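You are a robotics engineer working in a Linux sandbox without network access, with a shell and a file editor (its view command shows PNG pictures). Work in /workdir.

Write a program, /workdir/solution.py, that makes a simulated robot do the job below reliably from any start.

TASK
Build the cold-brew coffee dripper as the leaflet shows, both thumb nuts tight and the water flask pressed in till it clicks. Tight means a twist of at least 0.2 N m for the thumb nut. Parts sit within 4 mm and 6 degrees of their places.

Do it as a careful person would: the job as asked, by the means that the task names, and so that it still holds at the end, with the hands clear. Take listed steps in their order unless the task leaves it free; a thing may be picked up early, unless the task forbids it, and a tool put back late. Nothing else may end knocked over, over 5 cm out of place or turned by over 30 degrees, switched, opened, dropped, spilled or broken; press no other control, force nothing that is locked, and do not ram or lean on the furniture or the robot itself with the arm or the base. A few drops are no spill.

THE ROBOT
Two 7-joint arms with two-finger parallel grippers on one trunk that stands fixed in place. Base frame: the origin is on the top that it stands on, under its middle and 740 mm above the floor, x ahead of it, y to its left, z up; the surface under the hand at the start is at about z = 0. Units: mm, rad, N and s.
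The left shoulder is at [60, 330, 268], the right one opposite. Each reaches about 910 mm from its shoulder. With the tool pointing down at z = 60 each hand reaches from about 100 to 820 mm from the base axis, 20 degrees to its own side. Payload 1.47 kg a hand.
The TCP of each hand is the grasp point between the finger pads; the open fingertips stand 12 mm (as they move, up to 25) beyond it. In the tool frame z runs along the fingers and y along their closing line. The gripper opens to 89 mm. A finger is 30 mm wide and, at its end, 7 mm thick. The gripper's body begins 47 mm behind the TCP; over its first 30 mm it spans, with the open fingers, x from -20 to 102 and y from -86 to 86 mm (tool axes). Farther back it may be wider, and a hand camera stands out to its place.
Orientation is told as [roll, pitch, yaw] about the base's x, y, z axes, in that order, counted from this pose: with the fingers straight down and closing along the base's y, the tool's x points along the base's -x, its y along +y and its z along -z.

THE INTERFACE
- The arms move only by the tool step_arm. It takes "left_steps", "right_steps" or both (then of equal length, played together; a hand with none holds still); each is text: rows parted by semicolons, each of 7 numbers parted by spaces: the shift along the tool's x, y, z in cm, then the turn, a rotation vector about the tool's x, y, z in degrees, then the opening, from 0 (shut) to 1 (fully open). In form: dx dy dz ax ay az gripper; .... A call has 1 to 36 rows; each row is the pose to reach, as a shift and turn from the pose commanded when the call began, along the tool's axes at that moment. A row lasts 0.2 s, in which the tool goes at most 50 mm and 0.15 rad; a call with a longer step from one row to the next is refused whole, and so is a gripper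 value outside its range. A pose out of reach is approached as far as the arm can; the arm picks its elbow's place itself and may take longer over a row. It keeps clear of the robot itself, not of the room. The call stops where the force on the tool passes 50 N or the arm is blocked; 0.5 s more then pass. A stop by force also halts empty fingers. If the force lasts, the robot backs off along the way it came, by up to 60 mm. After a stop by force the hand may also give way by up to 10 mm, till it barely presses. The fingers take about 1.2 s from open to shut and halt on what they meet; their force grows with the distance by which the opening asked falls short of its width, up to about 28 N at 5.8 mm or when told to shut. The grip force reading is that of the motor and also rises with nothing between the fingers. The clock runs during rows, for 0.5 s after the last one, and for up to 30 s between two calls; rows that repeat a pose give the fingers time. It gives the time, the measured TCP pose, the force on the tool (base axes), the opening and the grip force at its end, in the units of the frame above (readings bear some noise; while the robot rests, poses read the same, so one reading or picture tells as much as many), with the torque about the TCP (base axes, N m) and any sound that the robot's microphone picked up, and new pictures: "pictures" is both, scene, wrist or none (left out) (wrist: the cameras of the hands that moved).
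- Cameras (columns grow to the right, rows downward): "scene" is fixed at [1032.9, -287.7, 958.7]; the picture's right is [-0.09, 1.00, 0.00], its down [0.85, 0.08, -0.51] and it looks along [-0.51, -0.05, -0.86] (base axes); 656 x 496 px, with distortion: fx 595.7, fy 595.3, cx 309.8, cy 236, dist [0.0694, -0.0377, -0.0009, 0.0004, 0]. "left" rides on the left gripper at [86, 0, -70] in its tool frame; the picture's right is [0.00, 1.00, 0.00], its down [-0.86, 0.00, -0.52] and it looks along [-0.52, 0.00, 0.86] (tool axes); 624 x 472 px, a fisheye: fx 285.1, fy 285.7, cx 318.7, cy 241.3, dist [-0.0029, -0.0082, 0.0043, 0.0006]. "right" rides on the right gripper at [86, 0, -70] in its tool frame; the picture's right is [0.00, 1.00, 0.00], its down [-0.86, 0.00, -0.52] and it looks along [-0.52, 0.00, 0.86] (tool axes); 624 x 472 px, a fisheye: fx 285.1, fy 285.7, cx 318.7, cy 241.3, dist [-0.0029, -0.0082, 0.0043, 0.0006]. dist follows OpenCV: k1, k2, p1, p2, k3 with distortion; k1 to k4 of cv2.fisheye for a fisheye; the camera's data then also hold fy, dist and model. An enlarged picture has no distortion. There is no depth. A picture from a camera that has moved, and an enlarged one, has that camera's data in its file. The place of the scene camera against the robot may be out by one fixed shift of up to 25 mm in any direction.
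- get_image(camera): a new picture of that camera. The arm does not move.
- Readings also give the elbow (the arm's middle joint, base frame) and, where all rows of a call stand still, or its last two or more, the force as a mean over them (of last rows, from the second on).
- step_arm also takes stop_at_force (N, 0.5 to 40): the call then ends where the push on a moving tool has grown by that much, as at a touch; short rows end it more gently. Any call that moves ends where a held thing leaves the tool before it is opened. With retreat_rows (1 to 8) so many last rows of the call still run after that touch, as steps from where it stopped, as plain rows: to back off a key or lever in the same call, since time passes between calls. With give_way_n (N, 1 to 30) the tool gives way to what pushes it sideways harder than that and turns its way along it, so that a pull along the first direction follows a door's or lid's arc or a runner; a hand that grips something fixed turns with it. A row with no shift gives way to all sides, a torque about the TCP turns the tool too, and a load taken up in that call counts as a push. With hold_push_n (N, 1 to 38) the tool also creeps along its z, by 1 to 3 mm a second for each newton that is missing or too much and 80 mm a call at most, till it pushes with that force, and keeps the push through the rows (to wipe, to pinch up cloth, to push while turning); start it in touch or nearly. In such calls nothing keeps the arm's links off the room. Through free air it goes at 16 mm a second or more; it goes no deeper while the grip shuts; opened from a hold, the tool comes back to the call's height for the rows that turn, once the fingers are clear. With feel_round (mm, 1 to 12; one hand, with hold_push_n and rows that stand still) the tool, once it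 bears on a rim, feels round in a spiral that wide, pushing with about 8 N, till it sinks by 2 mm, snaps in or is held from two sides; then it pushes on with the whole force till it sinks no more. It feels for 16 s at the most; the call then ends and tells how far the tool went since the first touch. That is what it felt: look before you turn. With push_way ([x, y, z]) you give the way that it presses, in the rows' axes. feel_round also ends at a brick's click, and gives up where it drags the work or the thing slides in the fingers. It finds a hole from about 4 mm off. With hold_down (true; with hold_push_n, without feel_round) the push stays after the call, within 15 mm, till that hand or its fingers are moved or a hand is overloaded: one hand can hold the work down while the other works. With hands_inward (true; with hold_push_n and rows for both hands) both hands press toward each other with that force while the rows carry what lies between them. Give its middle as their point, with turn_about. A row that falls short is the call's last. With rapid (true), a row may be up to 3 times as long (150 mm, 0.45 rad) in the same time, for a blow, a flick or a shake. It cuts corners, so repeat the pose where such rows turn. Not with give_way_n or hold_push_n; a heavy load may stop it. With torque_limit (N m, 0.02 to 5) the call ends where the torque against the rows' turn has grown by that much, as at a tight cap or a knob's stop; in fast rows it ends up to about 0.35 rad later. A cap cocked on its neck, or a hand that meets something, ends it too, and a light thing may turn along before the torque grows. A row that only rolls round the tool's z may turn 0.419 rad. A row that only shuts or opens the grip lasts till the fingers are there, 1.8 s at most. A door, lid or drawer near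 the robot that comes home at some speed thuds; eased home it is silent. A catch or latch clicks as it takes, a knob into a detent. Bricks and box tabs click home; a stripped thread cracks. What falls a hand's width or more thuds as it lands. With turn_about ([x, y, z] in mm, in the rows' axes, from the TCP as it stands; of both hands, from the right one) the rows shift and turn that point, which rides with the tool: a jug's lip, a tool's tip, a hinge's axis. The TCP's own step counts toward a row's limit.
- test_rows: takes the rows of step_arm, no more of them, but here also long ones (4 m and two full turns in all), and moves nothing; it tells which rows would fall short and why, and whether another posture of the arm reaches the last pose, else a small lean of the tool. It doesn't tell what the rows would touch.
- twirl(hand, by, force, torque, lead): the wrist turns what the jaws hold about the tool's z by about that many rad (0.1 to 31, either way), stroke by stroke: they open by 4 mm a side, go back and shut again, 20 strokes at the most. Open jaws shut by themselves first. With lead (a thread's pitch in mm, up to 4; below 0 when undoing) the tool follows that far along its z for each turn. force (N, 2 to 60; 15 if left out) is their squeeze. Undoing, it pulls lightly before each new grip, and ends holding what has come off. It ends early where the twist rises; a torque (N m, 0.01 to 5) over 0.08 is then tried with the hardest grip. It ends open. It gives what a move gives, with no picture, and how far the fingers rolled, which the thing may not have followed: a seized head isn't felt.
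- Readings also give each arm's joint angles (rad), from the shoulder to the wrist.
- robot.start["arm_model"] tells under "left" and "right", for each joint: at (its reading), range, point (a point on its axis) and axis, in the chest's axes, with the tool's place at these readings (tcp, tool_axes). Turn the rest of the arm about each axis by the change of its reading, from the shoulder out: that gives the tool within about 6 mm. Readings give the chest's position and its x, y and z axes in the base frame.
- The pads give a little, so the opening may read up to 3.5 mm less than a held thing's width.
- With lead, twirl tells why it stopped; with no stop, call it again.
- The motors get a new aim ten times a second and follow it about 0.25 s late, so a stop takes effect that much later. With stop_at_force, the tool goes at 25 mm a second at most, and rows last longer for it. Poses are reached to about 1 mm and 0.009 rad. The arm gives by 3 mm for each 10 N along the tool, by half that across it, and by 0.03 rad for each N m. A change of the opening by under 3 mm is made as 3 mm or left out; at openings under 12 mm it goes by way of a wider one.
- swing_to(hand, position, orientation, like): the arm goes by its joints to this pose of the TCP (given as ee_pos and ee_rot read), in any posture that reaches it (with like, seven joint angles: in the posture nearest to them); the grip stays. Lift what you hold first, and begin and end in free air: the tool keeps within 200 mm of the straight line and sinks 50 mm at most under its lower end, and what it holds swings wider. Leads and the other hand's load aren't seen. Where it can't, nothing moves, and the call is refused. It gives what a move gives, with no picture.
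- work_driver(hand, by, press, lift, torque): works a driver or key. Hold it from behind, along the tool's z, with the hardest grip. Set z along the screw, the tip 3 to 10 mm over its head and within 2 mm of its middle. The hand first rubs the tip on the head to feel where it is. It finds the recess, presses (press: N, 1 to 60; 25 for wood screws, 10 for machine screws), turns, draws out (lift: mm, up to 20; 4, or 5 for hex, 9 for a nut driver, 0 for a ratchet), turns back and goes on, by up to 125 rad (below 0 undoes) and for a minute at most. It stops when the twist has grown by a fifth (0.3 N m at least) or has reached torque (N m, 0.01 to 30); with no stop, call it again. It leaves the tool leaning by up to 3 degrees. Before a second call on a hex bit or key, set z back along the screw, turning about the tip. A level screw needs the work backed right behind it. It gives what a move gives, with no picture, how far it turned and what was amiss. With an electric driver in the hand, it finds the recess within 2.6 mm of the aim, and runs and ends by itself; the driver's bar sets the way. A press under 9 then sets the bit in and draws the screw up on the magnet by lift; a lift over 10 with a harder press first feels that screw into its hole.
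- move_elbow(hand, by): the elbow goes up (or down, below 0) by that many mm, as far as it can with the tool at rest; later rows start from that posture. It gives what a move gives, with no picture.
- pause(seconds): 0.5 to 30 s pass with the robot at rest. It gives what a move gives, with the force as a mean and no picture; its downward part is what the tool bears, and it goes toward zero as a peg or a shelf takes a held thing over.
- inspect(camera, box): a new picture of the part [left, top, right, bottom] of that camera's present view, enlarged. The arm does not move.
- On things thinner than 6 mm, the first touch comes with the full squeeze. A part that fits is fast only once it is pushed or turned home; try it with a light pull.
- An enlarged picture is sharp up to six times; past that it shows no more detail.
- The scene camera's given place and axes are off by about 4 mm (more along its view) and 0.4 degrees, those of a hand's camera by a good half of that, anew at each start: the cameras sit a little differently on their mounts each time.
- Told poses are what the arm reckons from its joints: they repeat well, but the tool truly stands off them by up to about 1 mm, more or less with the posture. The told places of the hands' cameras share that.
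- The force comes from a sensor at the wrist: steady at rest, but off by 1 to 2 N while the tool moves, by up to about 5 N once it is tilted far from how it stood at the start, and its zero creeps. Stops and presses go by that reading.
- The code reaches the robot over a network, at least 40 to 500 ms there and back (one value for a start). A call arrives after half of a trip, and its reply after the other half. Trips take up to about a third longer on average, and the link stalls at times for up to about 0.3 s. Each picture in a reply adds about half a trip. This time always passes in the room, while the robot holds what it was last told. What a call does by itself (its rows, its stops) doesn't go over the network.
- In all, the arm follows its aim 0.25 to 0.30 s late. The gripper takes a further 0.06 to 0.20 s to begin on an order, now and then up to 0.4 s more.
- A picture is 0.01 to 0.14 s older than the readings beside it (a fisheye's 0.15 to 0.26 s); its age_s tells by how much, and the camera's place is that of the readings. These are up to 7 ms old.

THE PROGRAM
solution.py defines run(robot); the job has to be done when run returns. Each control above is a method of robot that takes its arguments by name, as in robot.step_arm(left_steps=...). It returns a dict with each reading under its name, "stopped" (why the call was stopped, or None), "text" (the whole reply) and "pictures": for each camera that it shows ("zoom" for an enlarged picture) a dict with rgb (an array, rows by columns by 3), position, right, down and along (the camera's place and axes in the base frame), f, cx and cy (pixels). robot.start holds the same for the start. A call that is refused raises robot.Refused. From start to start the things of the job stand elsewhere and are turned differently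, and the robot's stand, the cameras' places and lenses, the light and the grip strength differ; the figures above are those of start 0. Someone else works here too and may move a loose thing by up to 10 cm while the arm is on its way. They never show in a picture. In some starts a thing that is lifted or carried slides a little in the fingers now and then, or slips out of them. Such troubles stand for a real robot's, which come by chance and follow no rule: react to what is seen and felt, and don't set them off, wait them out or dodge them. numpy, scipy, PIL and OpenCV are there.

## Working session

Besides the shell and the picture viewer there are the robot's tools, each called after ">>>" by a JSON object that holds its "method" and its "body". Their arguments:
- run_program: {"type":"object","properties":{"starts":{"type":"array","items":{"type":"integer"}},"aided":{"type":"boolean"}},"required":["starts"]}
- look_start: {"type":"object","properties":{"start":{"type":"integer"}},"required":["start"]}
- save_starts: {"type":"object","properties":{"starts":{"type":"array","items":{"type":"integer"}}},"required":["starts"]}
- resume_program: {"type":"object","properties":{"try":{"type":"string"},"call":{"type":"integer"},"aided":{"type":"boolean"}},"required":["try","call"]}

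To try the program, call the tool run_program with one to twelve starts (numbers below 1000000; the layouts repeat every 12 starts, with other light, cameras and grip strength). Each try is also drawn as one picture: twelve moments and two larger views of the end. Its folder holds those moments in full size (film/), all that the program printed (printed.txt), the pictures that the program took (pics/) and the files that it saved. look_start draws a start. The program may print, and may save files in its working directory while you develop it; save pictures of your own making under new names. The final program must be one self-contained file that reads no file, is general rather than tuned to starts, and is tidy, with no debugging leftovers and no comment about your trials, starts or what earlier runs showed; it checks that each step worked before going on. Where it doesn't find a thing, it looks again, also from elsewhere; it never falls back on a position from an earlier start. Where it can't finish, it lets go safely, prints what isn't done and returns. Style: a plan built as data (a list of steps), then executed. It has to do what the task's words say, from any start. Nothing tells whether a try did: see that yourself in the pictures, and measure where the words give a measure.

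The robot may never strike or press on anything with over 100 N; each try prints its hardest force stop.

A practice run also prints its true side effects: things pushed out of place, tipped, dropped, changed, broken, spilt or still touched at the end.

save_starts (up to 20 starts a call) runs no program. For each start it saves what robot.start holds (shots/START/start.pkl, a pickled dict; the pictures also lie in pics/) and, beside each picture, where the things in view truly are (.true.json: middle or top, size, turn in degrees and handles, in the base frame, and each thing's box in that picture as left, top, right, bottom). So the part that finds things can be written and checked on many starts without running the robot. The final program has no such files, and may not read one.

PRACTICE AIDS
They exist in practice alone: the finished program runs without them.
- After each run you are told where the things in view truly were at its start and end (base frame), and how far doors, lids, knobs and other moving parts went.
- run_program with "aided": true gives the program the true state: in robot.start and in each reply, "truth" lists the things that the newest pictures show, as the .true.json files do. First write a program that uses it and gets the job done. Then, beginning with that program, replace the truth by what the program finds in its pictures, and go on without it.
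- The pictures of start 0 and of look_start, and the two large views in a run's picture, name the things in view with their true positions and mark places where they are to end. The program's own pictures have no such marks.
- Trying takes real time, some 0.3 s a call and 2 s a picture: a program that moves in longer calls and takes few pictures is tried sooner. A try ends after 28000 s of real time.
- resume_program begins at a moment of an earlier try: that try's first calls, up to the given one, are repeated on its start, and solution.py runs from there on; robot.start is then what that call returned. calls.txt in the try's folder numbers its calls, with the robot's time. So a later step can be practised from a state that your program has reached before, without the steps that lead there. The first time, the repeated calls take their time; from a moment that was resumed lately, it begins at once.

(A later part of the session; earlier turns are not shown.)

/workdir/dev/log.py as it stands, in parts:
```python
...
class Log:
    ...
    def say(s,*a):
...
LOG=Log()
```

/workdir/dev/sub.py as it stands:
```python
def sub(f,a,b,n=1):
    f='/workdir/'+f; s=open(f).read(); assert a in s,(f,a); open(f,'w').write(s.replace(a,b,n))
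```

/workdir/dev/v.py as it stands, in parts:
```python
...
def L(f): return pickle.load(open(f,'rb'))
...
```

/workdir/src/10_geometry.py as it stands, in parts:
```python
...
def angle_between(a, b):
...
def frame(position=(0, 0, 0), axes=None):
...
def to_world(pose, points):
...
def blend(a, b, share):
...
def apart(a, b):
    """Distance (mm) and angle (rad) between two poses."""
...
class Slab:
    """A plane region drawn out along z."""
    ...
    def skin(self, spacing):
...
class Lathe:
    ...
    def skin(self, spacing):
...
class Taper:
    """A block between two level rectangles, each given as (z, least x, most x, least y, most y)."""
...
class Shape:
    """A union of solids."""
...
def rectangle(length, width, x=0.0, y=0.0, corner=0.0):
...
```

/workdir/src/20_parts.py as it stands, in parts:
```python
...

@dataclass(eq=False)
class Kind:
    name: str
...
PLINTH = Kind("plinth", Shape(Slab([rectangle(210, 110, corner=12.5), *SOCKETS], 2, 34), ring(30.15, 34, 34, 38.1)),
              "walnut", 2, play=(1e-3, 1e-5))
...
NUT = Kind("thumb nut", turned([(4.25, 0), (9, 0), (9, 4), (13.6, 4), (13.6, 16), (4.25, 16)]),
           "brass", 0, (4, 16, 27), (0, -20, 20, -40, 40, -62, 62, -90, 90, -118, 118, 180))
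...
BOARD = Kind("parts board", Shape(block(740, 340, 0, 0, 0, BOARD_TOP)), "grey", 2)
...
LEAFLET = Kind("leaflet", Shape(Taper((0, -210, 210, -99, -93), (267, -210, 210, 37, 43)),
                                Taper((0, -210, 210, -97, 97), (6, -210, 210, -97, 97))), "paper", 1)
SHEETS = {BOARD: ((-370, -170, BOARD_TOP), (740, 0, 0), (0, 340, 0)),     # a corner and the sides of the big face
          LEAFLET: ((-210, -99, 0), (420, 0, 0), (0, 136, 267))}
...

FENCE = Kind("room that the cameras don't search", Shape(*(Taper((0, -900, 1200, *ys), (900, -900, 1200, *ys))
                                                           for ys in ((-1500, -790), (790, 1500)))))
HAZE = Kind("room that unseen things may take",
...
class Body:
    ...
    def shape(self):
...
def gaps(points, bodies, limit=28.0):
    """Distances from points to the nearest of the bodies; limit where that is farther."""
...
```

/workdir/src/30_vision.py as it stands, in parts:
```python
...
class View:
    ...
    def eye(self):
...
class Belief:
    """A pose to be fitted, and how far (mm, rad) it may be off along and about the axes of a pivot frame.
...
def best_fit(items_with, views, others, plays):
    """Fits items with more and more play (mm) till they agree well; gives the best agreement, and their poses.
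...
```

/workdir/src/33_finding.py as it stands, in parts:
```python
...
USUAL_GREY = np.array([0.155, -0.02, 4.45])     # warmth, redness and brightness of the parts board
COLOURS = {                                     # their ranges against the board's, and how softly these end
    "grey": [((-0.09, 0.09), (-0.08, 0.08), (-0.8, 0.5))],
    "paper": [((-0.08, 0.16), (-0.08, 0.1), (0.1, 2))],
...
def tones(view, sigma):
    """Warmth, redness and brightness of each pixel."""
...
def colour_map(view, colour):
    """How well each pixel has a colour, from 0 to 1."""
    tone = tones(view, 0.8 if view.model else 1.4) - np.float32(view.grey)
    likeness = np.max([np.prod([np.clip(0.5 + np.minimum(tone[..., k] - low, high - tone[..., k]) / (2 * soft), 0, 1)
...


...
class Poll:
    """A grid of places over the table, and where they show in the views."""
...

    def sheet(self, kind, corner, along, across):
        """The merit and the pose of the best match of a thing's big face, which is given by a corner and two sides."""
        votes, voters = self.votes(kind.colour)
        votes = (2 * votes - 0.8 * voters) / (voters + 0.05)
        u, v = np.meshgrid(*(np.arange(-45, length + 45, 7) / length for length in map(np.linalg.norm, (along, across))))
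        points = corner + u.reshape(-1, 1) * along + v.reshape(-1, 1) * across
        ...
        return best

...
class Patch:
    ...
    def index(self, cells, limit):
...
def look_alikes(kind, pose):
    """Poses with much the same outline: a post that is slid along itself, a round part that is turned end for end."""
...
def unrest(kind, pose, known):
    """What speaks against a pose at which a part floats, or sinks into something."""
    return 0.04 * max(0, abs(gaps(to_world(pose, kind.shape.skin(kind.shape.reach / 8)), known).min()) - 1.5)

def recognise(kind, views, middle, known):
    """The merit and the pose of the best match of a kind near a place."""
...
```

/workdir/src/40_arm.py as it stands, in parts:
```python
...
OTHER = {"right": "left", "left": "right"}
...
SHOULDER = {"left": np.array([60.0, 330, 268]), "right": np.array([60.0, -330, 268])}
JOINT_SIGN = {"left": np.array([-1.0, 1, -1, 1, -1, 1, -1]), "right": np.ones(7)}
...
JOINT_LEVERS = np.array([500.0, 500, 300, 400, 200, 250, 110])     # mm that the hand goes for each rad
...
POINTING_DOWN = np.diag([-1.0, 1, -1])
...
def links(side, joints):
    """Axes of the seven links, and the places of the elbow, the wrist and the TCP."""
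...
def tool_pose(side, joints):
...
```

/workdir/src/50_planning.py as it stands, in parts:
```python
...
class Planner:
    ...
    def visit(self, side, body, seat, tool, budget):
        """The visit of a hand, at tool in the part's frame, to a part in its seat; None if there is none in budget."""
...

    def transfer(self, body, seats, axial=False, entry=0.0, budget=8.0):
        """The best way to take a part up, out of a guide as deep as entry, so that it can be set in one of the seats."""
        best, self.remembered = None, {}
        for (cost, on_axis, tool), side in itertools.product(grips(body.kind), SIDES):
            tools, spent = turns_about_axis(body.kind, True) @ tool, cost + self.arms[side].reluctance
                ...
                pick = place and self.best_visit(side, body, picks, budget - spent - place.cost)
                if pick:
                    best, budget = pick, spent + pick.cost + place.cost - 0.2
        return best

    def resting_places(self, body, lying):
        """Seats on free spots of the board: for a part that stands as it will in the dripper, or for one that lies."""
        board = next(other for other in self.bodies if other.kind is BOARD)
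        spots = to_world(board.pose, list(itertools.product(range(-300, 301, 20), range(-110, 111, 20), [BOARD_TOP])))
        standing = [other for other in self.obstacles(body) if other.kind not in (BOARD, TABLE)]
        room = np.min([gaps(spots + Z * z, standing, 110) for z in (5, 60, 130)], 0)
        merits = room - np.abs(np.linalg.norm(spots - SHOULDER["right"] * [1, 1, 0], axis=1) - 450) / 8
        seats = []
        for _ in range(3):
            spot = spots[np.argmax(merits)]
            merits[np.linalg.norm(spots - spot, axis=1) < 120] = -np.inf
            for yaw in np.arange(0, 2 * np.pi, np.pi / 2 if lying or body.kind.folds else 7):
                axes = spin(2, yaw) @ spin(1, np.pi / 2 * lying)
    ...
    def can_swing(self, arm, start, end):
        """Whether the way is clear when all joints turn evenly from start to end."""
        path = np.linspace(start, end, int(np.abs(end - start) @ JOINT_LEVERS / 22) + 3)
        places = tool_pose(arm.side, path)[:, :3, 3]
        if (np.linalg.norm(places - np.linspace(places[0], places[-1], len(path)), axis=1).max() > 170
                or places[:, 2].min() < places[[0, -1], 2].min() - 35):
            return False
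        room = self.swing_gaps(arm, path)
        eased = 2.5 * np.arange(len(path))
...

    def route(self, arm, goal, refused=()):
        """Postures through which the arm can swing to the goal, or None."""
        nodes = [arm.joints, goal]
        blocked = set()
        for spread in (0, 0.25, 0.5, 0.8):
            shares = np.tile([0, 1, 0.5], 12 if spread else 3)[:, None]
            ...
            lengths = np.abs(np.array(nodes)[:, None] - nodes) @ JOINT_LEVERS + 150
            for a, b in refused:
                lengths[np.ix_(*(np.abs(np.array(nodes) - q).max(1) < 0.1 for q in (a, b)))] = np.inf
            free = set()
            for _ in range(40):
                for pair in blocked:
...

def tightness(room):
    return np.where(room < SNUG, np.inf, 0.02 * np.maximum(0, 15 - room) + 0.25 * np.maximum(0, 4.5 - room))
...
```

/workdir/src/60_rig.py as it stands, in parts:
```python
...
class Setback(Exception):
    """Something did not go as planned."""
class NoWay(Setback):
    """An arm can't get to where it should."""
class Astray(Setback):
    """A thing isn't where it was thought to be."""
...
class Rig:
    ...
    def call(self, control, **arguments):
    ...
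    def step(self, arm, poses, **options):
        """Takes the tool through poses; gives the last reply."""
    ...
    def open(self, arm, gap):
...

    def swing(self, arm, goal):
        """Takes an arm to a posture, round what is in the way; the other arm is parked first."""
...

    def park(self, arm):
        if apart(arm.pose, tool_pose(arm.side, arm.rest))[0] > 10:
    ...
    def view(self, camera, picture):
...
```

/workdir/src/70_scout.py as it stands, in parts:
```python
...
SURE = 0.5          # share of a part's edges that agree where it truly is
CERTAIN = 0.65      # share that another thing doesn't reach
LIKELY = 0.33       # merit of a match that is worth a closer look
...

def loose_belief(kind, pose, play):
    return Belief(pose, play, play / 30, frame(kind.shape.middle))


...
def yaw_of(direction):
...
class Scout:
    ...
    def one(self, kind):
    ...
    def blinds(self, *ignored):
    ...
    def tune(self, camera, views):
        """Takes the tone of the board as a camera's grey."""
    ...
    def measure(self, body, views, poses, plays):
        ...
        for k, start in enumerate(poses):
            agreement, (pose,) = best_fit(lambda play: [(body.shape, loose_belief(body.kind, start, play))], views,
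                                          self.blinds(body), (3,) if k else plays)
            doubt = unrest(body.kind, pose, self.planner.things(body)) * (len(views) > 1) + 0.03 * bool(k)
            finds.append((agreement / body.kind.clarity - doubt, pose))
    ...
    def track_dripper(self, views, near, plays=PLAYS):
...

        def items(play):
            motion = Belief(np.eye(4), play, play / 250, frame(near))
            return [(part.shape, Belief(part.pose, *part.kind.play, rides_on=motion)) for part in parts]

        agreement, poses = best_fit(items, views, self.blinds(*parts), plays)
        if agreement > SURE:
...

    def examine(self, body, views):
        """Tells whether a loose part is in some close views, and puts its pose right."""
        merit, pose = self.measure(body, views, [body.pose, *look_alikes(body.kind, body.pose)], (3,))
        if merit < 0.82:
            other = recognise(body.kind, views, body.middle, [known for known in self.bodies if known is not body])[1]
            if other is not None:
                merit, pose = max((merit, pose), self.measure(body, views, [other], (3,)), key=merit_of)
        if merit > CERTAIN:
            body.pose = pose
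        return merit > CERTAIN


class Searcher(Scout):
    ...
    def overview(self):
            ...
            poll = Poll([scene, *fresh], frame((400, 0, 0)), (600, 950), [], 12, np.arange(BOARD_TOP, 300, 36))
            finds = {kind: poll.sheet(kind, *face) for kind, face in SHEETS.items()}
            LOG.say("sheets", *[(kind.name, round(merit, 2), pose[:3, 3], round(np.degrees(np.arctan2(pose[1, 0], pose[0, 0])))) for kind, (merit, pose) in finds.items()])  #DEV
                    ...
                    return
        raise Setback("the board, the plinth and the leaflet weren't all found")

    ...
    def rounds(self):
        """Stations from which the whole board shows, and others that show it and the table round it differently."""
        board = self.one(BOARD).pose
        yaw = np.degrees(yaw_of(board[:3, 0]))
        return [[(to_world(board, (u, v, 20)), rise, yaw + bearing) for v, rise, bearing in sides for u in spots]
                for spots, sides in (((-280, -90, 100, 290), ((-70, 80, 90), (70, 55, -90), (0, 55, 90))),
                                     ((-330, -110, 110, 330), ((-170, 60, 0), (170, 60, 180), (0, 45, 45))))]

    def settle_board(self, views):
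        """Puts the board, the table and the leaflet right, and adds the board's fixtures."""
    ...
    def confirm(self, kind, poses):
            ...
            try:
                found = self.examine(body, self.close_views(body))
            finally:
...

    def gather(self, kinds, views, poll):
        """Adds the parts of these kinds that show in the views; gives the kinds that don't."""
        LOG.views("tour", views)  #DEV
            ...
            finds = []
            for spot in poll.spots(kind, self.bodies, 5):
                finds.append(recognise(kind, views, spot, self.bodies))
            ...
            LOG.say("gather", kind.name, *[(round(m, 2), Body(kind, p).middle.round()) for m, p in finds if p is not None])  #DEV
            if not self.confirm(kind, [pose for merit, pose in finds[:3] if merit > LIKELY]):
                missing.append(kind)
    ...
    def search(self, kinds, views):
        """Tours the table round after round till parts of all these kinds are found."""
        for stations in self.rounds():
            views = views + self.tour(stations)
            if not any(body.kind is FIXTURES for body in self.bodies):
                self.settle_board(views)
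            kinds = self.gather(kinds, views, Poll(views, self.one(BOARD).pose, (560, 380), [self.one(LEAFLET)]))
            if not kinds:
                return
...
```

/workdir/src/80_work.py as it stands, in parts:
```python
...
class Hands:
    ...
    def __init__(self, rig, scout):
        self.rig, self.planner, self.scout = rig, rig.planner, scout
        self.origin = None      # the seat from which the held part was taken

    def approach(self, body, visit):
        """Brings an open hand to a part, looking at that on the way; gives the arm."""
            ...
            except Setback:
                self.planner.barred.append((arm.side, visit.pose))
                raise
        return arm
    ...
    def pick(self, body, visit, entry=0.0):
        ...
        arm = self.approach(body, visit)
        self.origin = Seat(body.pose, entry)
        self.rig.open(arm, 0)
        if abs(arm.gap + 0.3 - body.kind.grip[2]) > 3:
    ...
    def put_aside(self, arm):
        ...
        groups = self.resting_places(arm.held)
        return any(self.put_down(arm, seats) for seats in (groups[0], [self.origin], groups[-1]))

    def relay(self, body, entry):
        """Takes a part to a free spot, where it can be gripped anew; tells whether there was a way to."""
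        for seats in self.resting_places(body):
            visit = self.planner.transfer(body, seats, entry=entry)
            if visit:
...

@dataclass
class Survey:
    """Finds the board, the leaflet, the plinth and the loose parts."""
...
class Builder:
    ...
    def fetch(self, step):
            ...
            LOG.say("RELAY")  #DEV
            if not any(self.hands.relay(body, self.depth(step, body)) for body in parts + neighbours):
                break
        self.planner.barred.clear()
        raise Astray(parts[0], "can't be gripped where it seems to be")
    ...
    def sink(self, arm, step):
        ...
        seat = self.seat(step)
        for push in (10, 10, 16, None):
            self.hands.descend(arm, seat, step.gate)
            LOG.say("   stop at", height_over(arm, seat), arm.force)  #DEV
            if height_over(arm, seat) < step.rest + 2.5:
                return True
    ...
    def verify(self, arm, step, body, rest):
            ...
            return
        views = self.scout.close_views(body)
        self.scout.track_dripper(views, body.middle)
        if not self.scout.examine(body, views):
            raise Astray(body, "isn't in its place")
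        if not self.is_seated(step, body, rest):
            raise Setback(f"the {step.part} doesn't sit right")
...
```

View /workdir/pics/m.png

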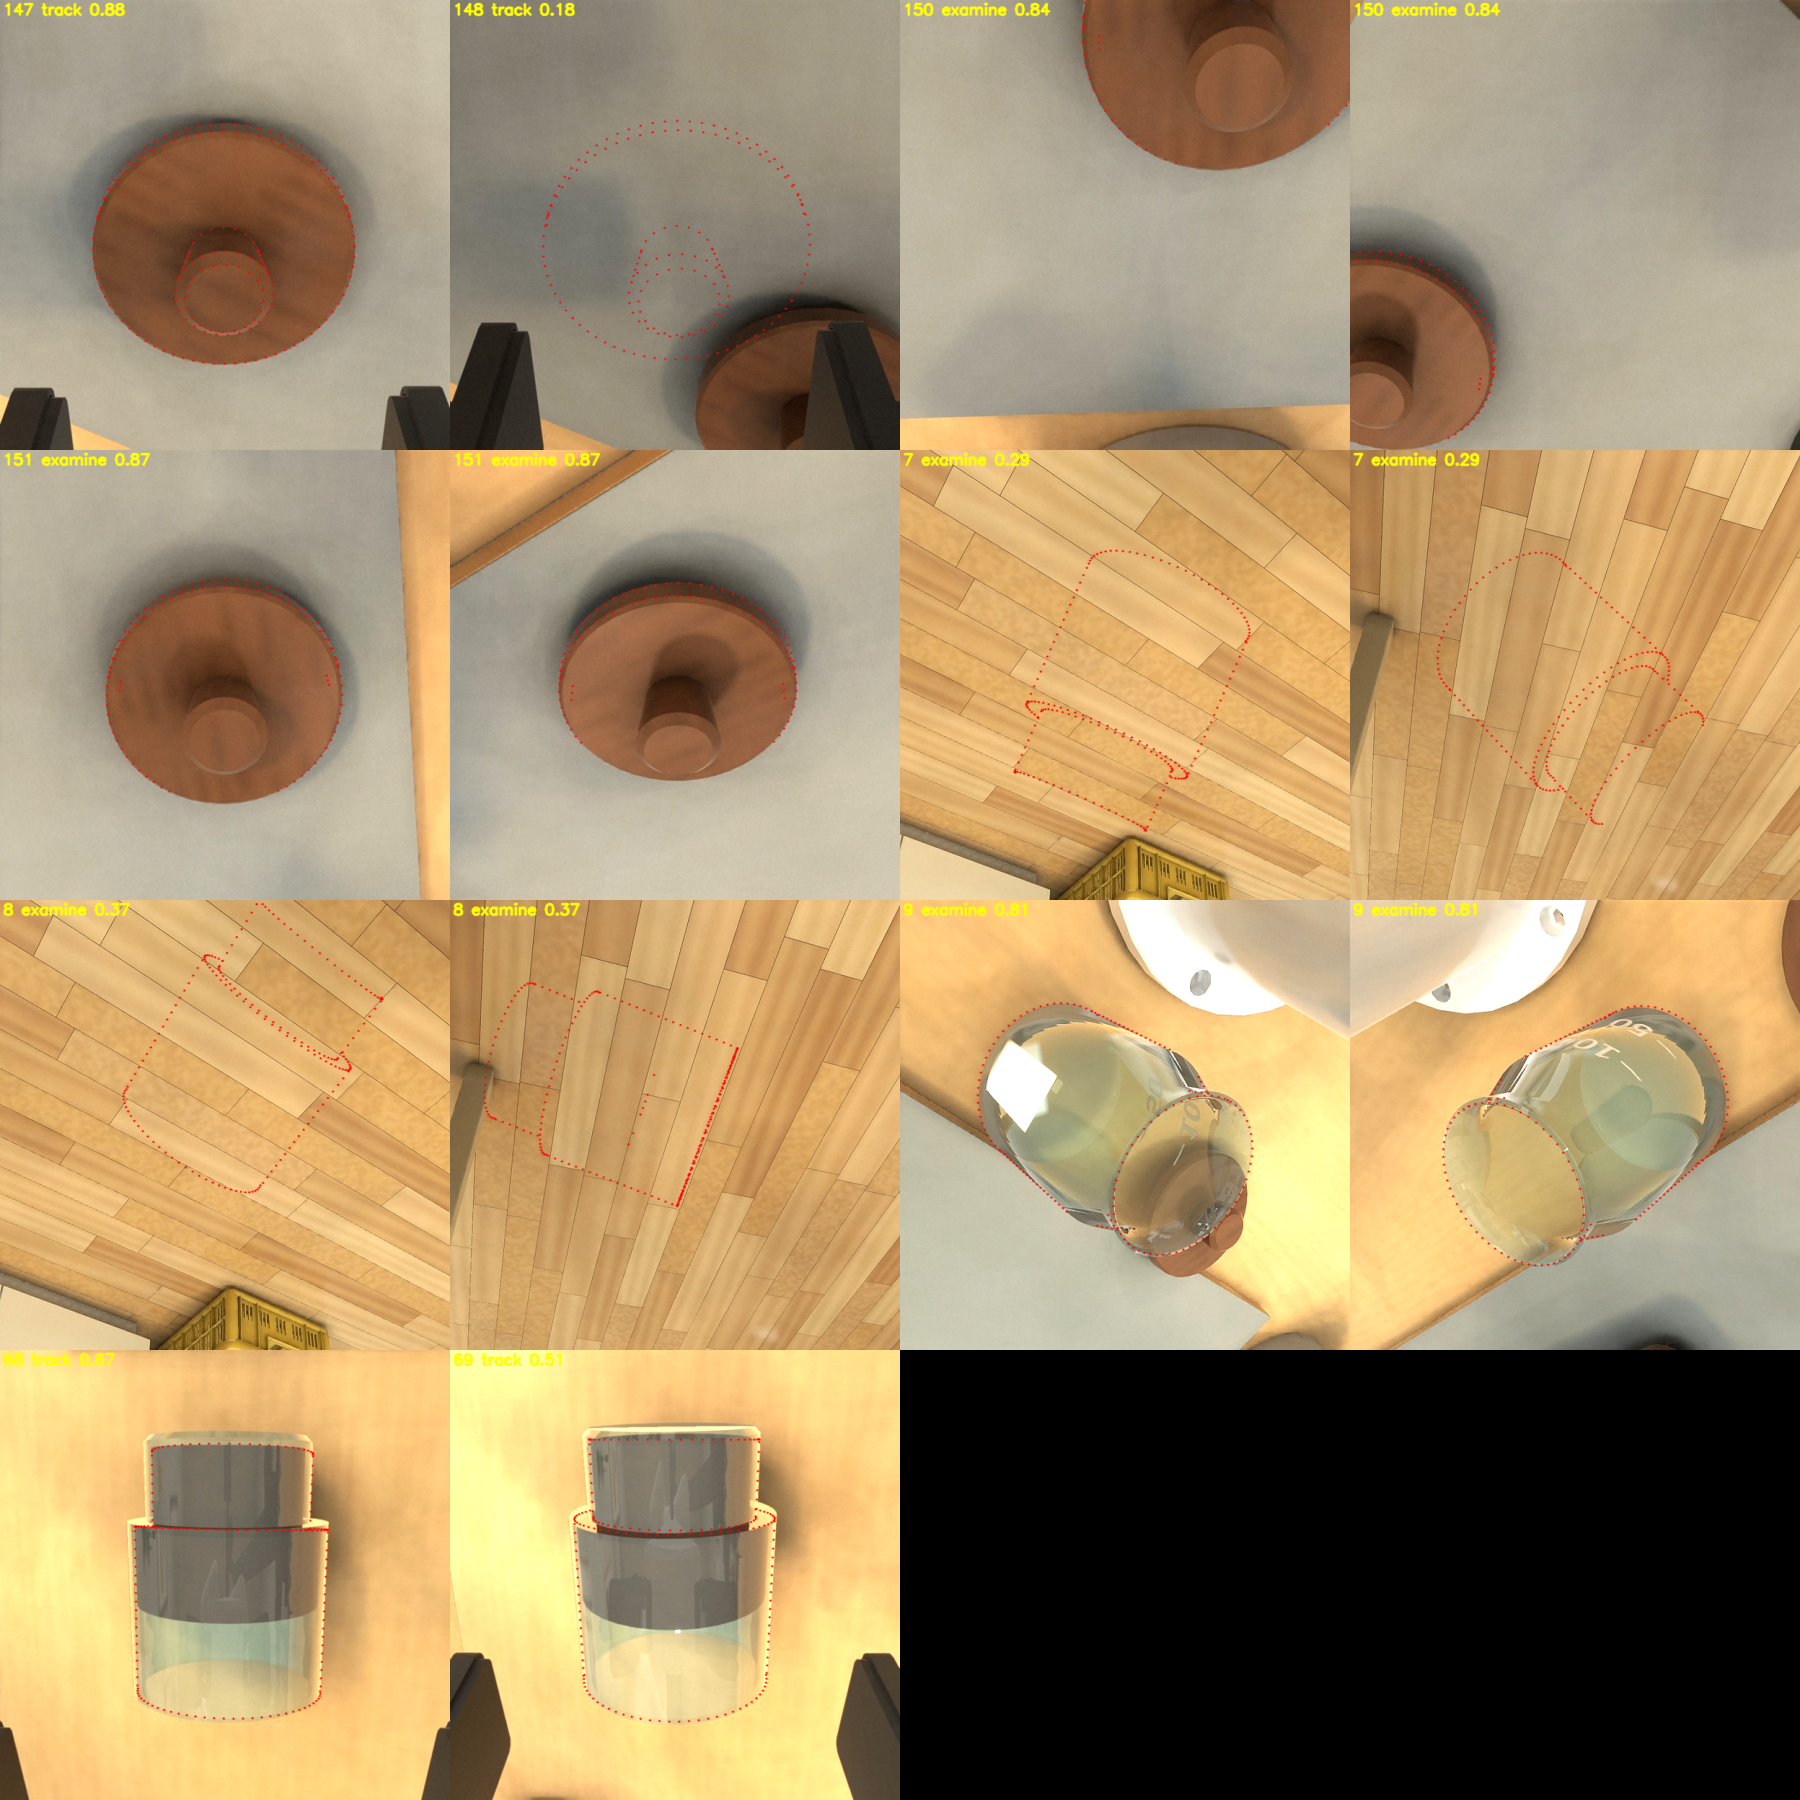

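```bash
cd /workdir/dev && cat > t18.py <<'EOF'
from v import *
rec=L(glob.glob('/workdir/runs/019*/rec.pkl')[0])
np.set_printoptions(precision=2)
def sv(joints,side='right'):
    axes, elbow, wrist, tcp = links(side, joints)
    hinges = np.array([axes[k][:, 2 - k % 2] for k in range(7)]) * JOINT_SIGN[side][:, None]
    levers = tcp - np.array([SHOULDER[side]] * 3 + [elbow, wrist, wrist, tcp])
    return np.linalg.svd(np.hstack([np.cross(hinges, levers) / 300, hinges]))[1][-1]
for a,q,r,msg,dt in rec:
    if r is None or np.abs(r-q).max()>.2 or sv(q)<.08: print(a,q,'sv %.3f'%sv(q),None if r is None else np.abs(r-q).max().round(2),tool_pose('right',q)[:3,3].round())
a=np.array([0.33,-0.3,0.42,2.06,2.28,-1.07,-1.]); b=np.array([0.33,-0.3,0.02,1.71,-0.43,2.02,-0.38])
for t in (.2,.3):
    P=tool_pose('right',np.linspace(a,a+t*(b-a),21)); print(t,max(apart(P[k],blend(P[0],P[-1],k/20))[1] for k in range(21)),max(angle_between(P[k][2,:3],blend(P[0],P[-1],k/20)[2,:3]) for k in range(21)))
EOF
python3 t18.py
```

```text
[ 0.51 -0.26  0.01  1.57  2.89 -1.51 -1.56] [-0.35 -0.16  0.02  2.03  1.34 -0.06 -2.9 ] sv 0.059 0.02 [ 594. -601.  490.]
[ 0.29 -0.82 -0.1   2.49 -1.24 -1.03 -2.51] [-0.08  0.19  0.21  1.69 -1.56 -0.03 -2.9 ] sv 0.072 0.02 [ 735. -171.  448.]
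[ 0.25 -0.2  -0.11  1.21 -0.29  0.28 -1.32] [-0.19 -0.02  0.6   1.89  1.77 -0.26 -1.36] sv 0.018 0.24 [ 662. -217.  441.]
[-0.31 -0.08 -0.57  1.31 -1.34 -1.51  2.9 ] [ 0.41  0.06 -0.23  1.76 -1.08 -1.51  2.36] sv 0.344 3.09 [404. -36. 675.]
[ 0.47 -0.21  0.24  1.25  2.9  -1.13  2.4 ] [ 0.31 -0.05  0.58  1.57  2.9  -1.32  2.27] sv 0.289 0.24 [345. -73. 405.]
[ 0.39 -0.68  0.2   1.24  2.37 -1.5   2.88] [ 0.63 -0.01 -0.    1.54  1.27 -1.51  2.9 ] sv 0.301 None [ 464. -334.  725.]
[ 0.39 -0.68  0.2   1.24  2.37 -1.5   2.88] [ 0.1  -0.62  0.2   1.89  1.69 -1.51  2.61] sv 0.373 1.43 [ 238. -491.  691.]
[ 0.5  -0.44 -0.34  1.75  2.32 -0.78  0.6 ] [ 0.3  -0.1   0.66  1.88  1.75 -0.21  0.45] sv 0.008 0.05 [494.  92. 498.]
[ 0.71 -0.3  -0.59  1.22  2.15 -1.5   1.51] [ 0.87  0.06  0.55  1.23  2.9  -1.51  2.9 ] sv 0.237 0.29 [185.  41. 477.]
[ 0.33 -0.44  0.38  2.25  1.97  0.03  0.91] [ 0.74 -0.09 -0.43  2.02  0.25 -0.35 -2.1 ] sv 0.070 0.09 [ 670. -190.  579.]
[-0.41 -0.42 -0.35  1.42 -0.42  1.21 -0.69] [-0.38 -0.41  0.37  1.82 -0.59  0.15  0.7 ] sv 0.212 1.95 [ 580. -261.  738.]
[ 0.21 -0.16 -0.56  1.48 -1.8  -0.89  1.17] [ 0.9  -0.04 -0.06  2.11  0.57 -0.05  2.29] sv 0.053 0.04 [513. 107. 419.]
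0.2 0.048379131847794445 0.045867718897457964
0.3 0.11366975318962426 0.1116706356014017
```

```bash
cd /workdir/dev && cat > e1.py <<'EOF'
from sub import *
# --- routes
sub('src/50_planning.py','''        path = np.linspace(start, end, int(np.abs(end - start) @ JOINT_LEVERS / 22) + 3)
        places = tool_pose(arm.side, path)[:, :3, 3]
        if (np.linalg.norm(places - np.linspace(places[0], places[-1], len(path)), axis=1).max() > 170
                or places[:, 2].min() < places[[0, -1], 2].min() - 35):
            return False
        room''','''        path = np.linspace(start, end, int(np.abs(end - start) @ JOINT_LEVERS / 22) + 3)
        room''')
sub('src/50_planning.py','''    def route(self, arm, goal, refused=()):''','''    def route(self, arm, goal, direct=True):''')
sub('src/50_planning.py','''        blocked = set()
        for spread in (0, 0.25, 0.5, 0.8):''','''        blocked, free = set() if direct else {(0, 1)}, set()
        for spread in (0, 0.25, 0.5, 0.5, 0.8, 0.8):''')
sub('src/50_planning.py','''            for a, b in refused:
                lengths[np.ix_(*(np.abs(np.array(nodes) - q).max(1) < 0.1 for q in (a, b)))] = np.inf
            free = set()
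''','')
sub('src/50_planning.py','''def tightness(room):''','''def legs(arm, start, end, bend):
    """Postures on an even turn of the joints, so close that the tool goes nearly straight from each to the next.

    With a load, it also turns nearly evenly; bend is the share of the usual tolerance that is allowed.
    """
    path = np.linspace(start, end, 9)
    poses = tool_pose(arm.side, path)
    distance, angle = np.max([apart(pose, blend(poses[0], poses[-1], k / 8)) for k, pose in enumerate(poses)], 0)
    sink = poses[[0, -1], 2, 3].min() - poses[:, 2, 3].min()
    if max(distance / 170, sink / 35, angle / 0.05 if arm.held else 0) < bend:
        return [end]
    return legs(arm, start, path[4], bend) + legs(arm, path[4], end, bend)


def tightness(room):''')
s=open('/workdir/src/60_rig.py').read()
a=s.index('    def swing(self'); b=s.index('    def park(self')
s=s[:a]+'''    def hop(self, arm, joints):
        """Swings an arm to a posture by the robot's own way; tells whether it got there."""
        pose = tool_pose(arm.side, joints)
        angles = Rotation.from_matrix(pose[:3, :3] @ POINTING_DOWN).as_euler("xyz")
        try:
            reply = self.call("swing_to", hand=arm.side, position=pose[:3, 3].tolist(), orientation=angles.tolist(),
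                              like=joints.tolist())
        except self.robot.Refused:
            LOG.say("REFUSED", traceback.format_exc().splitlines()[-1], arm.joints, joints)  #DEV
            return False
        if reply["stopped"]:
            raise Setback(f"the {arm.side} arm was stopped ({reply['stopped']})")
        np.abs(arm.joints - joints).max() > 0.3 and LOG.say("POSTURE", arm.joints, joints)  #DEV
        return np.abs(arm.joints - joints).max() < 0.6

    def swing(self, arm, goal):
        """Takes an arm to a posture, round what is in the way; the other arm is parked first."""
        if goal is not arm.rest:
            self.park(self.arms[OTHER[arm.side]])
        for bend, direct in ((1, True), (0.25, True), (0.5, False), (0.5, False)):
            route = self.planner.route(arm, goal, direct)
            if not route:
                break
            if all(self.hop(arm, joints) for start, end in zip([arm.joints, *route], route)
                   for joints in legs(arm, start, end, bend)):
                return
        LOG.say("NOWAY", repr(arm.joints), repr(goal))  #DEV
        self.planner.barred.append((arm.side, tool_pose(arm.side, goal)))
        raise NoWay(f"the {arm.side} arm finds no way")

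'''+s[b:]
open('/workdir/src/60_rig.py','w').write(s)
# --- overview
sub('src/33_finding.py','"grey": [((-0.09, 0.09), (-0.08, 0.08), (-0.8, 0.5))],','"grey": [((-0.25, 0.17), (-0.12, 0.12), (-1, 0.7))],')
sub('src/33_finding.py','''    return 0.04 * max(0, abs(gaps(to_world(pose, kind.shape.skin(kind.shape.reach / 8)), known).min()) - 1.5)''',
'''    gap = gaps(to_world(pose, kind.shape.skin(kind.shape.reach / 8)), known).min()
    return 0.04 * max(0, abs(gap) - 1.5) + 0.08 * max(0, -3 - gap)''')
EOF
python3 e1.py; grep -n "def tune" -A 12 ../src/70_scout.py; grep -n "lru_cache" -A2 ../src/*.py
```

```text
101:    def tune(self, camera, views):
102-        """Takes the tone of the board as a camera's grey."""
103-        grid = list(itertools.product(range(-360, 361, 15), range(-160, 161, 15), [BOARD_TOP]))
104-        points = to_world(self.one(BOARD).pose, grid)
105-        samples = [view.sample(tones(view, 0.8), view.project(points[view.shows(points)])) for view in views]
106-        self.rig.greys[camera] = np.median(np.vstack(samples), 0)
107-        for view in views:
108-            view.grey = self.rig.greys[camera]
109-
110-    def prepare(self, arm):
111-        if not arm.calibrated:
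112-            self.calibrate(arm, 2)
113-            self.tune(arm.side, [self.rig.picture(arm.side)])
../src/30_vision.py:62:    @functools.lru_cache(maxsize=12)
../src/30_vision.py-63-    def smooth(self, sigma):
../src/30_vision.py-64-        return cv2.GaussianBlur(cv2.LUT(self.rgb, TONES), (0, 0), sigma)
--
../src/33_finding.py:24:@functools.lru_cache(maxsize=16)
../src/33_finding.py-25-def colour_map(view, colour):
../src/33_finding.py-26-    """How well each pixel has a colour, from 0 to 1."""
```

```bash
cd /workdir/dev && cat > e2.py <<'EOF'
from sub import *
sub('src/33_finding.py','''    tone = tones(view, 0.8 if view.model else 1.4) - np.float32(view.grey)''','''    tone = tones(view, 0.8 if view.model else 1.4) - np.float32(USUAL_GREY if colour == "grey" else view.grey)''')
sub('src/70_scout.py','''            view.grey = self.rig.greys[camera]
''','''            view.grey = self.rig.greys[camera]
        colour_map.cache_clear()
''')
s=open('/workdir/src/70_scout.py').read()
a=s.index('            finds = {kind: poll.sheet'); b=s.index('        raise Setback("the board, the plinth')
s=s[:a]+'''            self.bodies[1:] = [Body(BOARD, poll.sheet(BOARD)[1])]
            self.tune("scene", [scene])
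            self.tune(arm.side, fresh)
            merit, pose = poll.sheet(LEAFLET)
            self.bodies.append(Body(LEAFLET, pose))
            LOG.say("sheets", merit, *[(b.kind.name, b.pose[:3, 3], round(np.degrees(yaw_of(b.pose[:3, 0])))) for b in self.bodies[1:]])  #DEV
            pose = self.find_plinth(fresh, self.bodies, [])
            if merit > 0.4 and pose is not None:
                self.bodies.append(Body(PLINTH, pose, np.eye(4)))
                return
'''+s[b:]
open('/workdir/src/70_scout.py','w').write(s)
sub('src/33_finding.py','''    def sheet(self, kind, corner, along, across):
        """The merit and the pose of the best match of a thing's big face, which is given by a corner and two sides."""
''','''    def sheet(self, kind):
        """The merit and the pose of the best match of a thing's big face."""
        corner, along, across = SHEETS[kind]
''')
sub('src/33_finding.py','''        u, v = np.meshgrid(*(np.arange(-45, length + 45, 7) / length for length in map(np.linalg.norm, (along, across))))''',
'''        u, v = np.meshgrid(*(np.arange(-45, side + 45, 7) / side for side in np.linalg.norm([along, across], axis=1)))''')
sub('src/20_parts.py','''FENCE = Kind("room that the cameras don't search", Shape(*(Taper((0, -900, 1200, *ys), (900, -900, 1200, *ys))
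                                                           for ys in ((-1500, -790), (790, 1500)))))''',
'''FENCE = Kind("room that the cameras don't search",
             Shape(Slab([rectangle(3000, 3000), rectangle(1600, 1580, 400)], 0, 900)))''')
# single views keep the height
sub('src/70_scout.py','''def loose_belief(kind, pose, play):
    return Belief(pose, play, play / 30, frame(kind.shape.middle))
''','''def loose_belief(kind, pose, play, rise):
    """Where a part at rest may be, if it can be off by play sideways and by rise upwards (mm)."""
    return Belief(pose, (play, play, rise), (rise / 30, rise / 30, play / 30), frame(kind.shape.middle, pose[:3, :3].T))
''')
sub('src/70_scout.py','''            agreement, (pose,) = best_fit(lambda play: [(body.shape, loose_belief(body.kind, start, play))], views,
                                          self.blinds(body), (3,) if k else plays)
''','''            def items(play):
                return [(body.shape, loose_belief(body.kind, start, play, play if len(views) > 1 else 0.8))]

            agreement, (pose,) = best_fit(items, views, self.blinds(body), (3,) if k else plays)
''')
sub('src/70_scout.py','''    def examine(self, body, views):
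        """Tells whether a loose part is in some close views, and puts its pose right."""
        merit, pose = self.measure(body, views, [body.pose, *look_alikes(body.kind, body.pose)], (3,))
        if merit < 0.82:
            other = recognise(body.kind, views, body.middle, [known for known in self.bodies if known is not body])[1]
            if other is not None:
                merit, pose = max((merit, pose), self.measure(body, views, [other], (3,)), key=merit_of)
        if merit > CERTAIN:
            body.pose = pose
        return merit > CERTAIN
''','''    def examine(self, body):
        """Looks closely whether a loose part is about where it seems, and puts its pose right; gives the views."""
        for _ in range(2):
            views, middle = self.close_views(body), body.middle
            merit, pose = self.measure(body, views, [body.pose, *look_alikes(body.kind, body.pose)], (3,))
            if merit < 0.82:
                other = recognise(body.kind, views, middle, [known for known in self.bodies if known is not body])[1]
                if other is not None:
                    merit, pose = max((merit, pose), self.measure(body, views, [other], (3,)), key=merit_of)
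            if merit > SURE:
                body.pose = pose
            if np.linalg.norm(body.middle - middle) < 15:
                break
        return views if merit > CERTAIN else []
''')
sub('src/70_scout.py','''found = self.examine(body, self.close_views(body))''','''found = self.examine(body)''')
sub('src/80_work.py','''        views = self.scout.close_views(body)
        self.scout.track_dripper(views, body.middle)
        if not self.scout.examine(body, views):
            raise Astray(body, "isn't in its place")
''','''        views = self.scout.examine(body)
        if not views:
            raise Astray(body, "isn't in its place")
        self.scout.track_dripper(views, body.middle)
''')
# search rounds
sub('src/70_scout.py','''        """Stations from which the whole board shows, and others that show it and the table round it differently."""
        board = self.one(BOARD).pose
        yaw = np.degrees(yaw_of(board[:3, 0]))
        return [[(to_world(board, (u, v, 20)), rise, yaw + bearing) for v, rise, bearing in sides for u in spots]
                for spots, sides in (((-280, -90, 100, 290), ((-70, 80, 90), (70, 55, -90), (0, 55, 90))),
                                     ((-330, -110, 110, 330), ((-170, 60, 0), (170, 60, 180), (0, 45, 45))))]
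''','''        """Stations from which the whole board shows, and others that show it and the table round it differently."""
        board = self.one(BOARD).pose
        yaw = np.degrees(yaw_of(board[:3, 0]))
        return [[(to_world(board, (u, v, 20)), rise, yaw + bearing) for v, rise, bearing in sides for u in spots]
                for spots, sides in (((-280, -90, 100, 290), ((-70, 80, 90), (70, 55, -90), (0, 55, 90))),
                                     ((-330, -110, 110, 330), ((-170, 60, 0), (170, 60, 180), (0, 45, 45))),
                                     ((-420, -140, 140, 420), ((-230, 80, -90), (230, 80, 90), (0, 70, -135))))]
''')
sub('src/70_scout.py','''    def gather(self, kinds, views, poll):
        """Adds the parts of these kinds that show in the views; gives the kinds that don't."""''','''    def gather(self, kinds, views, poll, doubt=0):
        """Adds the parts of these kinds that show in the views; gives the kinds that don't.

        With more doubt, more and poorer matches are looked at.
        """''')
sub('src/70_scout.py','''poll.spots(kind, self.bodies, 5):''','''poll.spots(kind, self.bodies, 5 + 2 * doubt):''')
sub('src/70_scout.py','''finds[:3] if merit > LIKELY]):''','''finds[:3 + doubt] if merit > LIKELY / (1 + doubt)]):''')
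sub('src/70_scout.py','''        for stations in self.rounds():
            views''','''        for doubt, stations in enumerate(self.rounds()):
            views''')
sub('src/70_scout.py','''            kinds = self.gather(kinds, views, Poll(views, self.one(BOARD).pose, (560, 380), [self.one(LEAFLET)]))
''','''            poll = Poll(views, self.one(BOARD).pose, (560, 380), [self.one(LEAFLET)])
            kinds = self.gather(kinds, views, poll, doubt)
''')
# relays
sub('src/50_planning.py','''@dataclass
class Seat:''','''@dataclass(eq=False)
class Seat:''')
sub('src/50_planning.py','''    def transfer(self, body, seats, axial=False, entry=0.0, budget=8.0):
        """The best way to take a part up, out of a guide as deep as entry, so that it can be set in one of the seats."""
        best, self.remembered = None, {}
''','''    def transfers(self, body, seats, axial, entry, budget):
        """Better and better ways to take a part up, out of a guide as deep as entry, to set it in one of the seats."""
''')
sub('src/50_planning.py','''                if pick:
                    best, budget = pick, spent + pick.cost + place.cost - 0.2
        return best
''','''                if pick:
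                    budget = spent + pick.cost + place.cost - 0.2
                    yield pick

    def transfer(self, body, seats, axial=False, entry=0.0):
        self.remembered = {}
        return [None, *self.transfers(body, seats, axial, entry, 8)][-1] if seats else None

    def leads_on(self, body, seat, goals, axial):
        """Whether a part could be taken from a seat to one of the goals."""
        pose, body.pose = body.pose, seat.pose
        try:
            return any(self.transfers(body, goals, axial, 0, 7))
        finally:
            body.pose = pose
''')
sub('src/80_work.py','''    def relay(self, body, entry):
        """Takes a part to a free spot, where it can be gripped anew; tells whether there was a way to."""
        for seats in self.resting_places(body):
''','''    def stopovers(self, body, goal, axial):
        """The free seats from which a part can go on to a goal, and then those from which it can go to these."""
        free, goals = sum(self.resting_places(body), []), [goal]
        for axial in (axial, False):
            goals = [seat for seat in free if goals and self.planner.leads_on(body, seat, goals, axial)]
            free = [seat for seat in free if seat not in goals]
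            yield goals

    def relay(self, body, entry, groups):
        """Takes a part to a seat of the first group that it can be taken to; tells whether there was one."""
        for seats in groups:
''')
sub('src/80_work.py','''            if not any(self.hands.relay(body, self.depth(step, body)) for body in parts + neighbours):
                break
''','''            moves = [(body, self.hands.stopovers(body, self.seat(step), step.kind is NUT)) for body in parts]
            moves += [(body, self.hands.resting_places(body)) for body in neighbours]
            if not any(self.hands.relay(body, self.depth(step, body), groups) for body, groups in moves):
                break
''')
sub('src/80_work.py','''        self.origin = None      # the seat from which the held part was taken
''','''        self.origin = None      # the seat from which the held part was taken
        self.taken = None       # the side and the tool pose with which it was taken
''')
sub('src/80_work.py','''        self.origin = Seat(body.pose, entry)
''','''        self.origin, self.taken = Seat(body.pose, entry), (arm.side, visit.pose)
''')
sub('src/80_work.py','''            self.planner.barred.append((arm.side, visit.pose))
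            self.rig.open(arm, visit.opening)''','''            self.planner.barred.append(self.taken)
            self.rig.open(arm, visit.opening)''')
sub('src/80_work.py','''        return any(self.put_down(arm, seats) for seats in (groups[0], [self.origin], groups[-1]))
''','''        if any(self.put_down(arm, seats) for seats in (groups[0], [self.origin], groups[-1])):
            self.planner.barred.append(self.taken)
''')
sub('src/80_work.py','''        for push in (10, 10, 16, None):
            self.hands.descend(arm, seat, step.gate)
            LOG.say("   stop at", height_over(arm, seat), arm.force)  #DEV
            if height_over(arm, seat) < step.rest + 2.5:''','''        for slack, push in ((2.5, 10), (3, 10), (3.3, 16), (3.6, None)):
            self.hands.descend(arm, seat, step.gate)
            LOG.say("   stop at", height_over(arm, seat), arm.force)  #DEV
            if height_over(arm, seat) < step.rest + slack:''')
EOF
python3 e2.py; cat t15.py; time python3 t15.py 9 2
```

```text
"""dry run of the executor on a kinematic fake, vision stubbed"""
import v,sv,fake,os
from sv import *
exec(open('log.py').read(),v.__dict__); LOG=v.LOG; LOG.save=lambda:None
REF=L('ref.pkl')
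def one(s):
    LOG.lines.clear(); t0=time.time()
    class F(fake.Fake):
        def step_arm(f,**k):
            r=super().step_arm(**k); side='left' if 'left_steps' in k else 'right'; a=b.rig.arms[side]
            r['stopped']=None; r['text']='heard: snap' if k.get('stop_at_force')==32 else ''
            if r[side+'_finger_gap']==0:
                r[side+'_finger_gap']=min([x for x in b.bodies if x.kind.grip],key=lambda x:np.linalg.norm(to_world(x.pose,Z*np.mean(x.kind.grip[:2]))-a.pose[:3,3])).kind.grip[2]
            return r
        def twirl(f,**k): return dict(f.r,stopped='the twist at the wrist rose to the torque asked for')
    robot=F(s); robot.r.update(stopped=None,text=''); b=Builder(robot,PLAN)
    def survey(kinds):
        ref=[Body(BYNAME[n],p) for n,p,a in REF[s]]; board=[x for x in ref if x.kind is BOARD][0]
        b.bodies[:]=[Body(TABLE,board.pose),*ref]
        if not any(x.kind is FIXTURES for x in ref): b.bodies.append(Body(FIXTURES,board.pose))
        if not any(x.kind is LEAFLET for x in ref): b.bodies.append(Body(LEAFLET,frame((348,-666,0),spin(2,np.radians(140)))))
        b.scout.one(PLINTH).home=np.eye(4)
        for a in b.rig.arms.values(): a.calibrated=True
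    b.scout.survey=survey
    for n in ('track','track_held','track_dripper','examine'): setattr(b.scout,n,lambda *a:True)
    b.scout.seek=lambda kind,poses,near:b.bodies.append(Body(kind,poses[0]))
    b.rig.close_up=lambda *a:1
    def descend(arm,seat,gate):
        st=next((x for x in PLAN if x not in b.done)); rest=getattr(st,'rest',0) if gate else (-2 if arm.held.tilt>1 else 0)
        b.rig.step(arm,[shifted(arm.pose,(rest-height_over(arm,seat))*Z)])
    b.hands.descend=descend
    left=b.carry_out()
    sw=[l for l in LOG.lines if 'swing_to' in l]
    return f"{s} left {len(left)} swings {len(sw)} left-arm {sum('swing_to l' in l for l in sw)} {time.time()-t0:.0f}s relays {sum(l.startswith('RELAY') for l in LOG.lines)} "+' | '.join(l[:400] for l in LOG.lines if l.startswith(('SETBACK','NOWAY')))
if __name__=='__main__':
    from multiprocessing import Pool
    for r in Pool(2).imap(one,[int(a) for a in sys.argv[1:]]): print(r)
set in the carafe: the right arm finds no way
set in the carafe: the right arm finds no way
set in the carafe: the right arm finds no way
set in the carafe: the right arm finds no way
set in the carafe: the right arm finds no way
set in the carafe: the right arm finds no way
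set in the carafe: the right arm finds no way
set in the carafe: the right arm finds no way
set in the lid: the right arm finds no way
9 left 0 swings 97 left-arm 7 360s relays 4 NOWAY ([ 0.87, -0.62, -0.4 ,  1.96, -0.23,  1.75, -0.82]) ([ 1.93, -0.49,  0.25,  2.92, -0.23,  1.18, -0.02]) | SETBACK the right arm finds no way 
2 left 14 swings 13 left-arm 1 43s relays 0 NOWAY ([ 0.37,  0.72,  0.04,  1.45, -0.41,  2.04, -0.35]) ([ 1.85, -0.34,  0.52,  2.78, -0.4 ,  1.24, -0.59]) | SETBACK the right arm finds no way  | NOWAY ([ 0.37,  0.72,  0.04,  1.45, -0.41,  2.04, -0.35]) ([ 1.85, -0.34,  0.52,  2.78, -0.4 ,  1.24, -0.59]) | SETBACK the right arm finds no way  | NOWAY ([ 0.37,  0.72,  0.04,  1.45, -0.41,  2.04, -0.35]) ([ 1.85, -0.34,  0.52,  2.78, -0.4 ,  1.24, -0.59]) | SETBACK the right arm finds no way  | NOWAY ([ 0.37,  0.72,  0.04,  1.45, -0.41,  2.04, -0.35]) ([ 1.85, -0.34,  0.52,  2.78, -0.4 ,  1.24, -0.59]) | SETBACK the right arm finds no way  | NOWAY ([ 0.37,  0.72,  0.04,  1.45, -0.41,  2.04, -0.35]) ([ 1.85, -0.34,  0.52,  2.78, -0.4 ,  1.24, -0.59]) | SETBACK the right arm finds no way  | NOWAY ([ 0.37,  0.72,  0.04,  1.45, -0.41,  2.04, -0.35]) ([ 1.85, -0.34,  0.52,  2.78, -0.4 ,  1.24, -0.59]) | SETBACK the right arm finds no way  | NOWAY ([ 0.37,  0.72,  0.04,  1.45, -0.41,  2.04, -0.35]) ([ 1.85, -0.34,  0.52,  2.78, -0.4 ,  1.24, -0.59]) | SETBACK the right arm finds no way  | NOWAY ([ 0.37,  0.72,  0.04,  1.45, -0.41,  2.04, -0.35]) ([ 1.85, -0.34,  0.52,  2.78, -0.4 ,  1.24, -0.59]) | SETBACK the right arm finds no way 
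real	6m1.249s
user	6m35.323s
sys	0m0.351s
```

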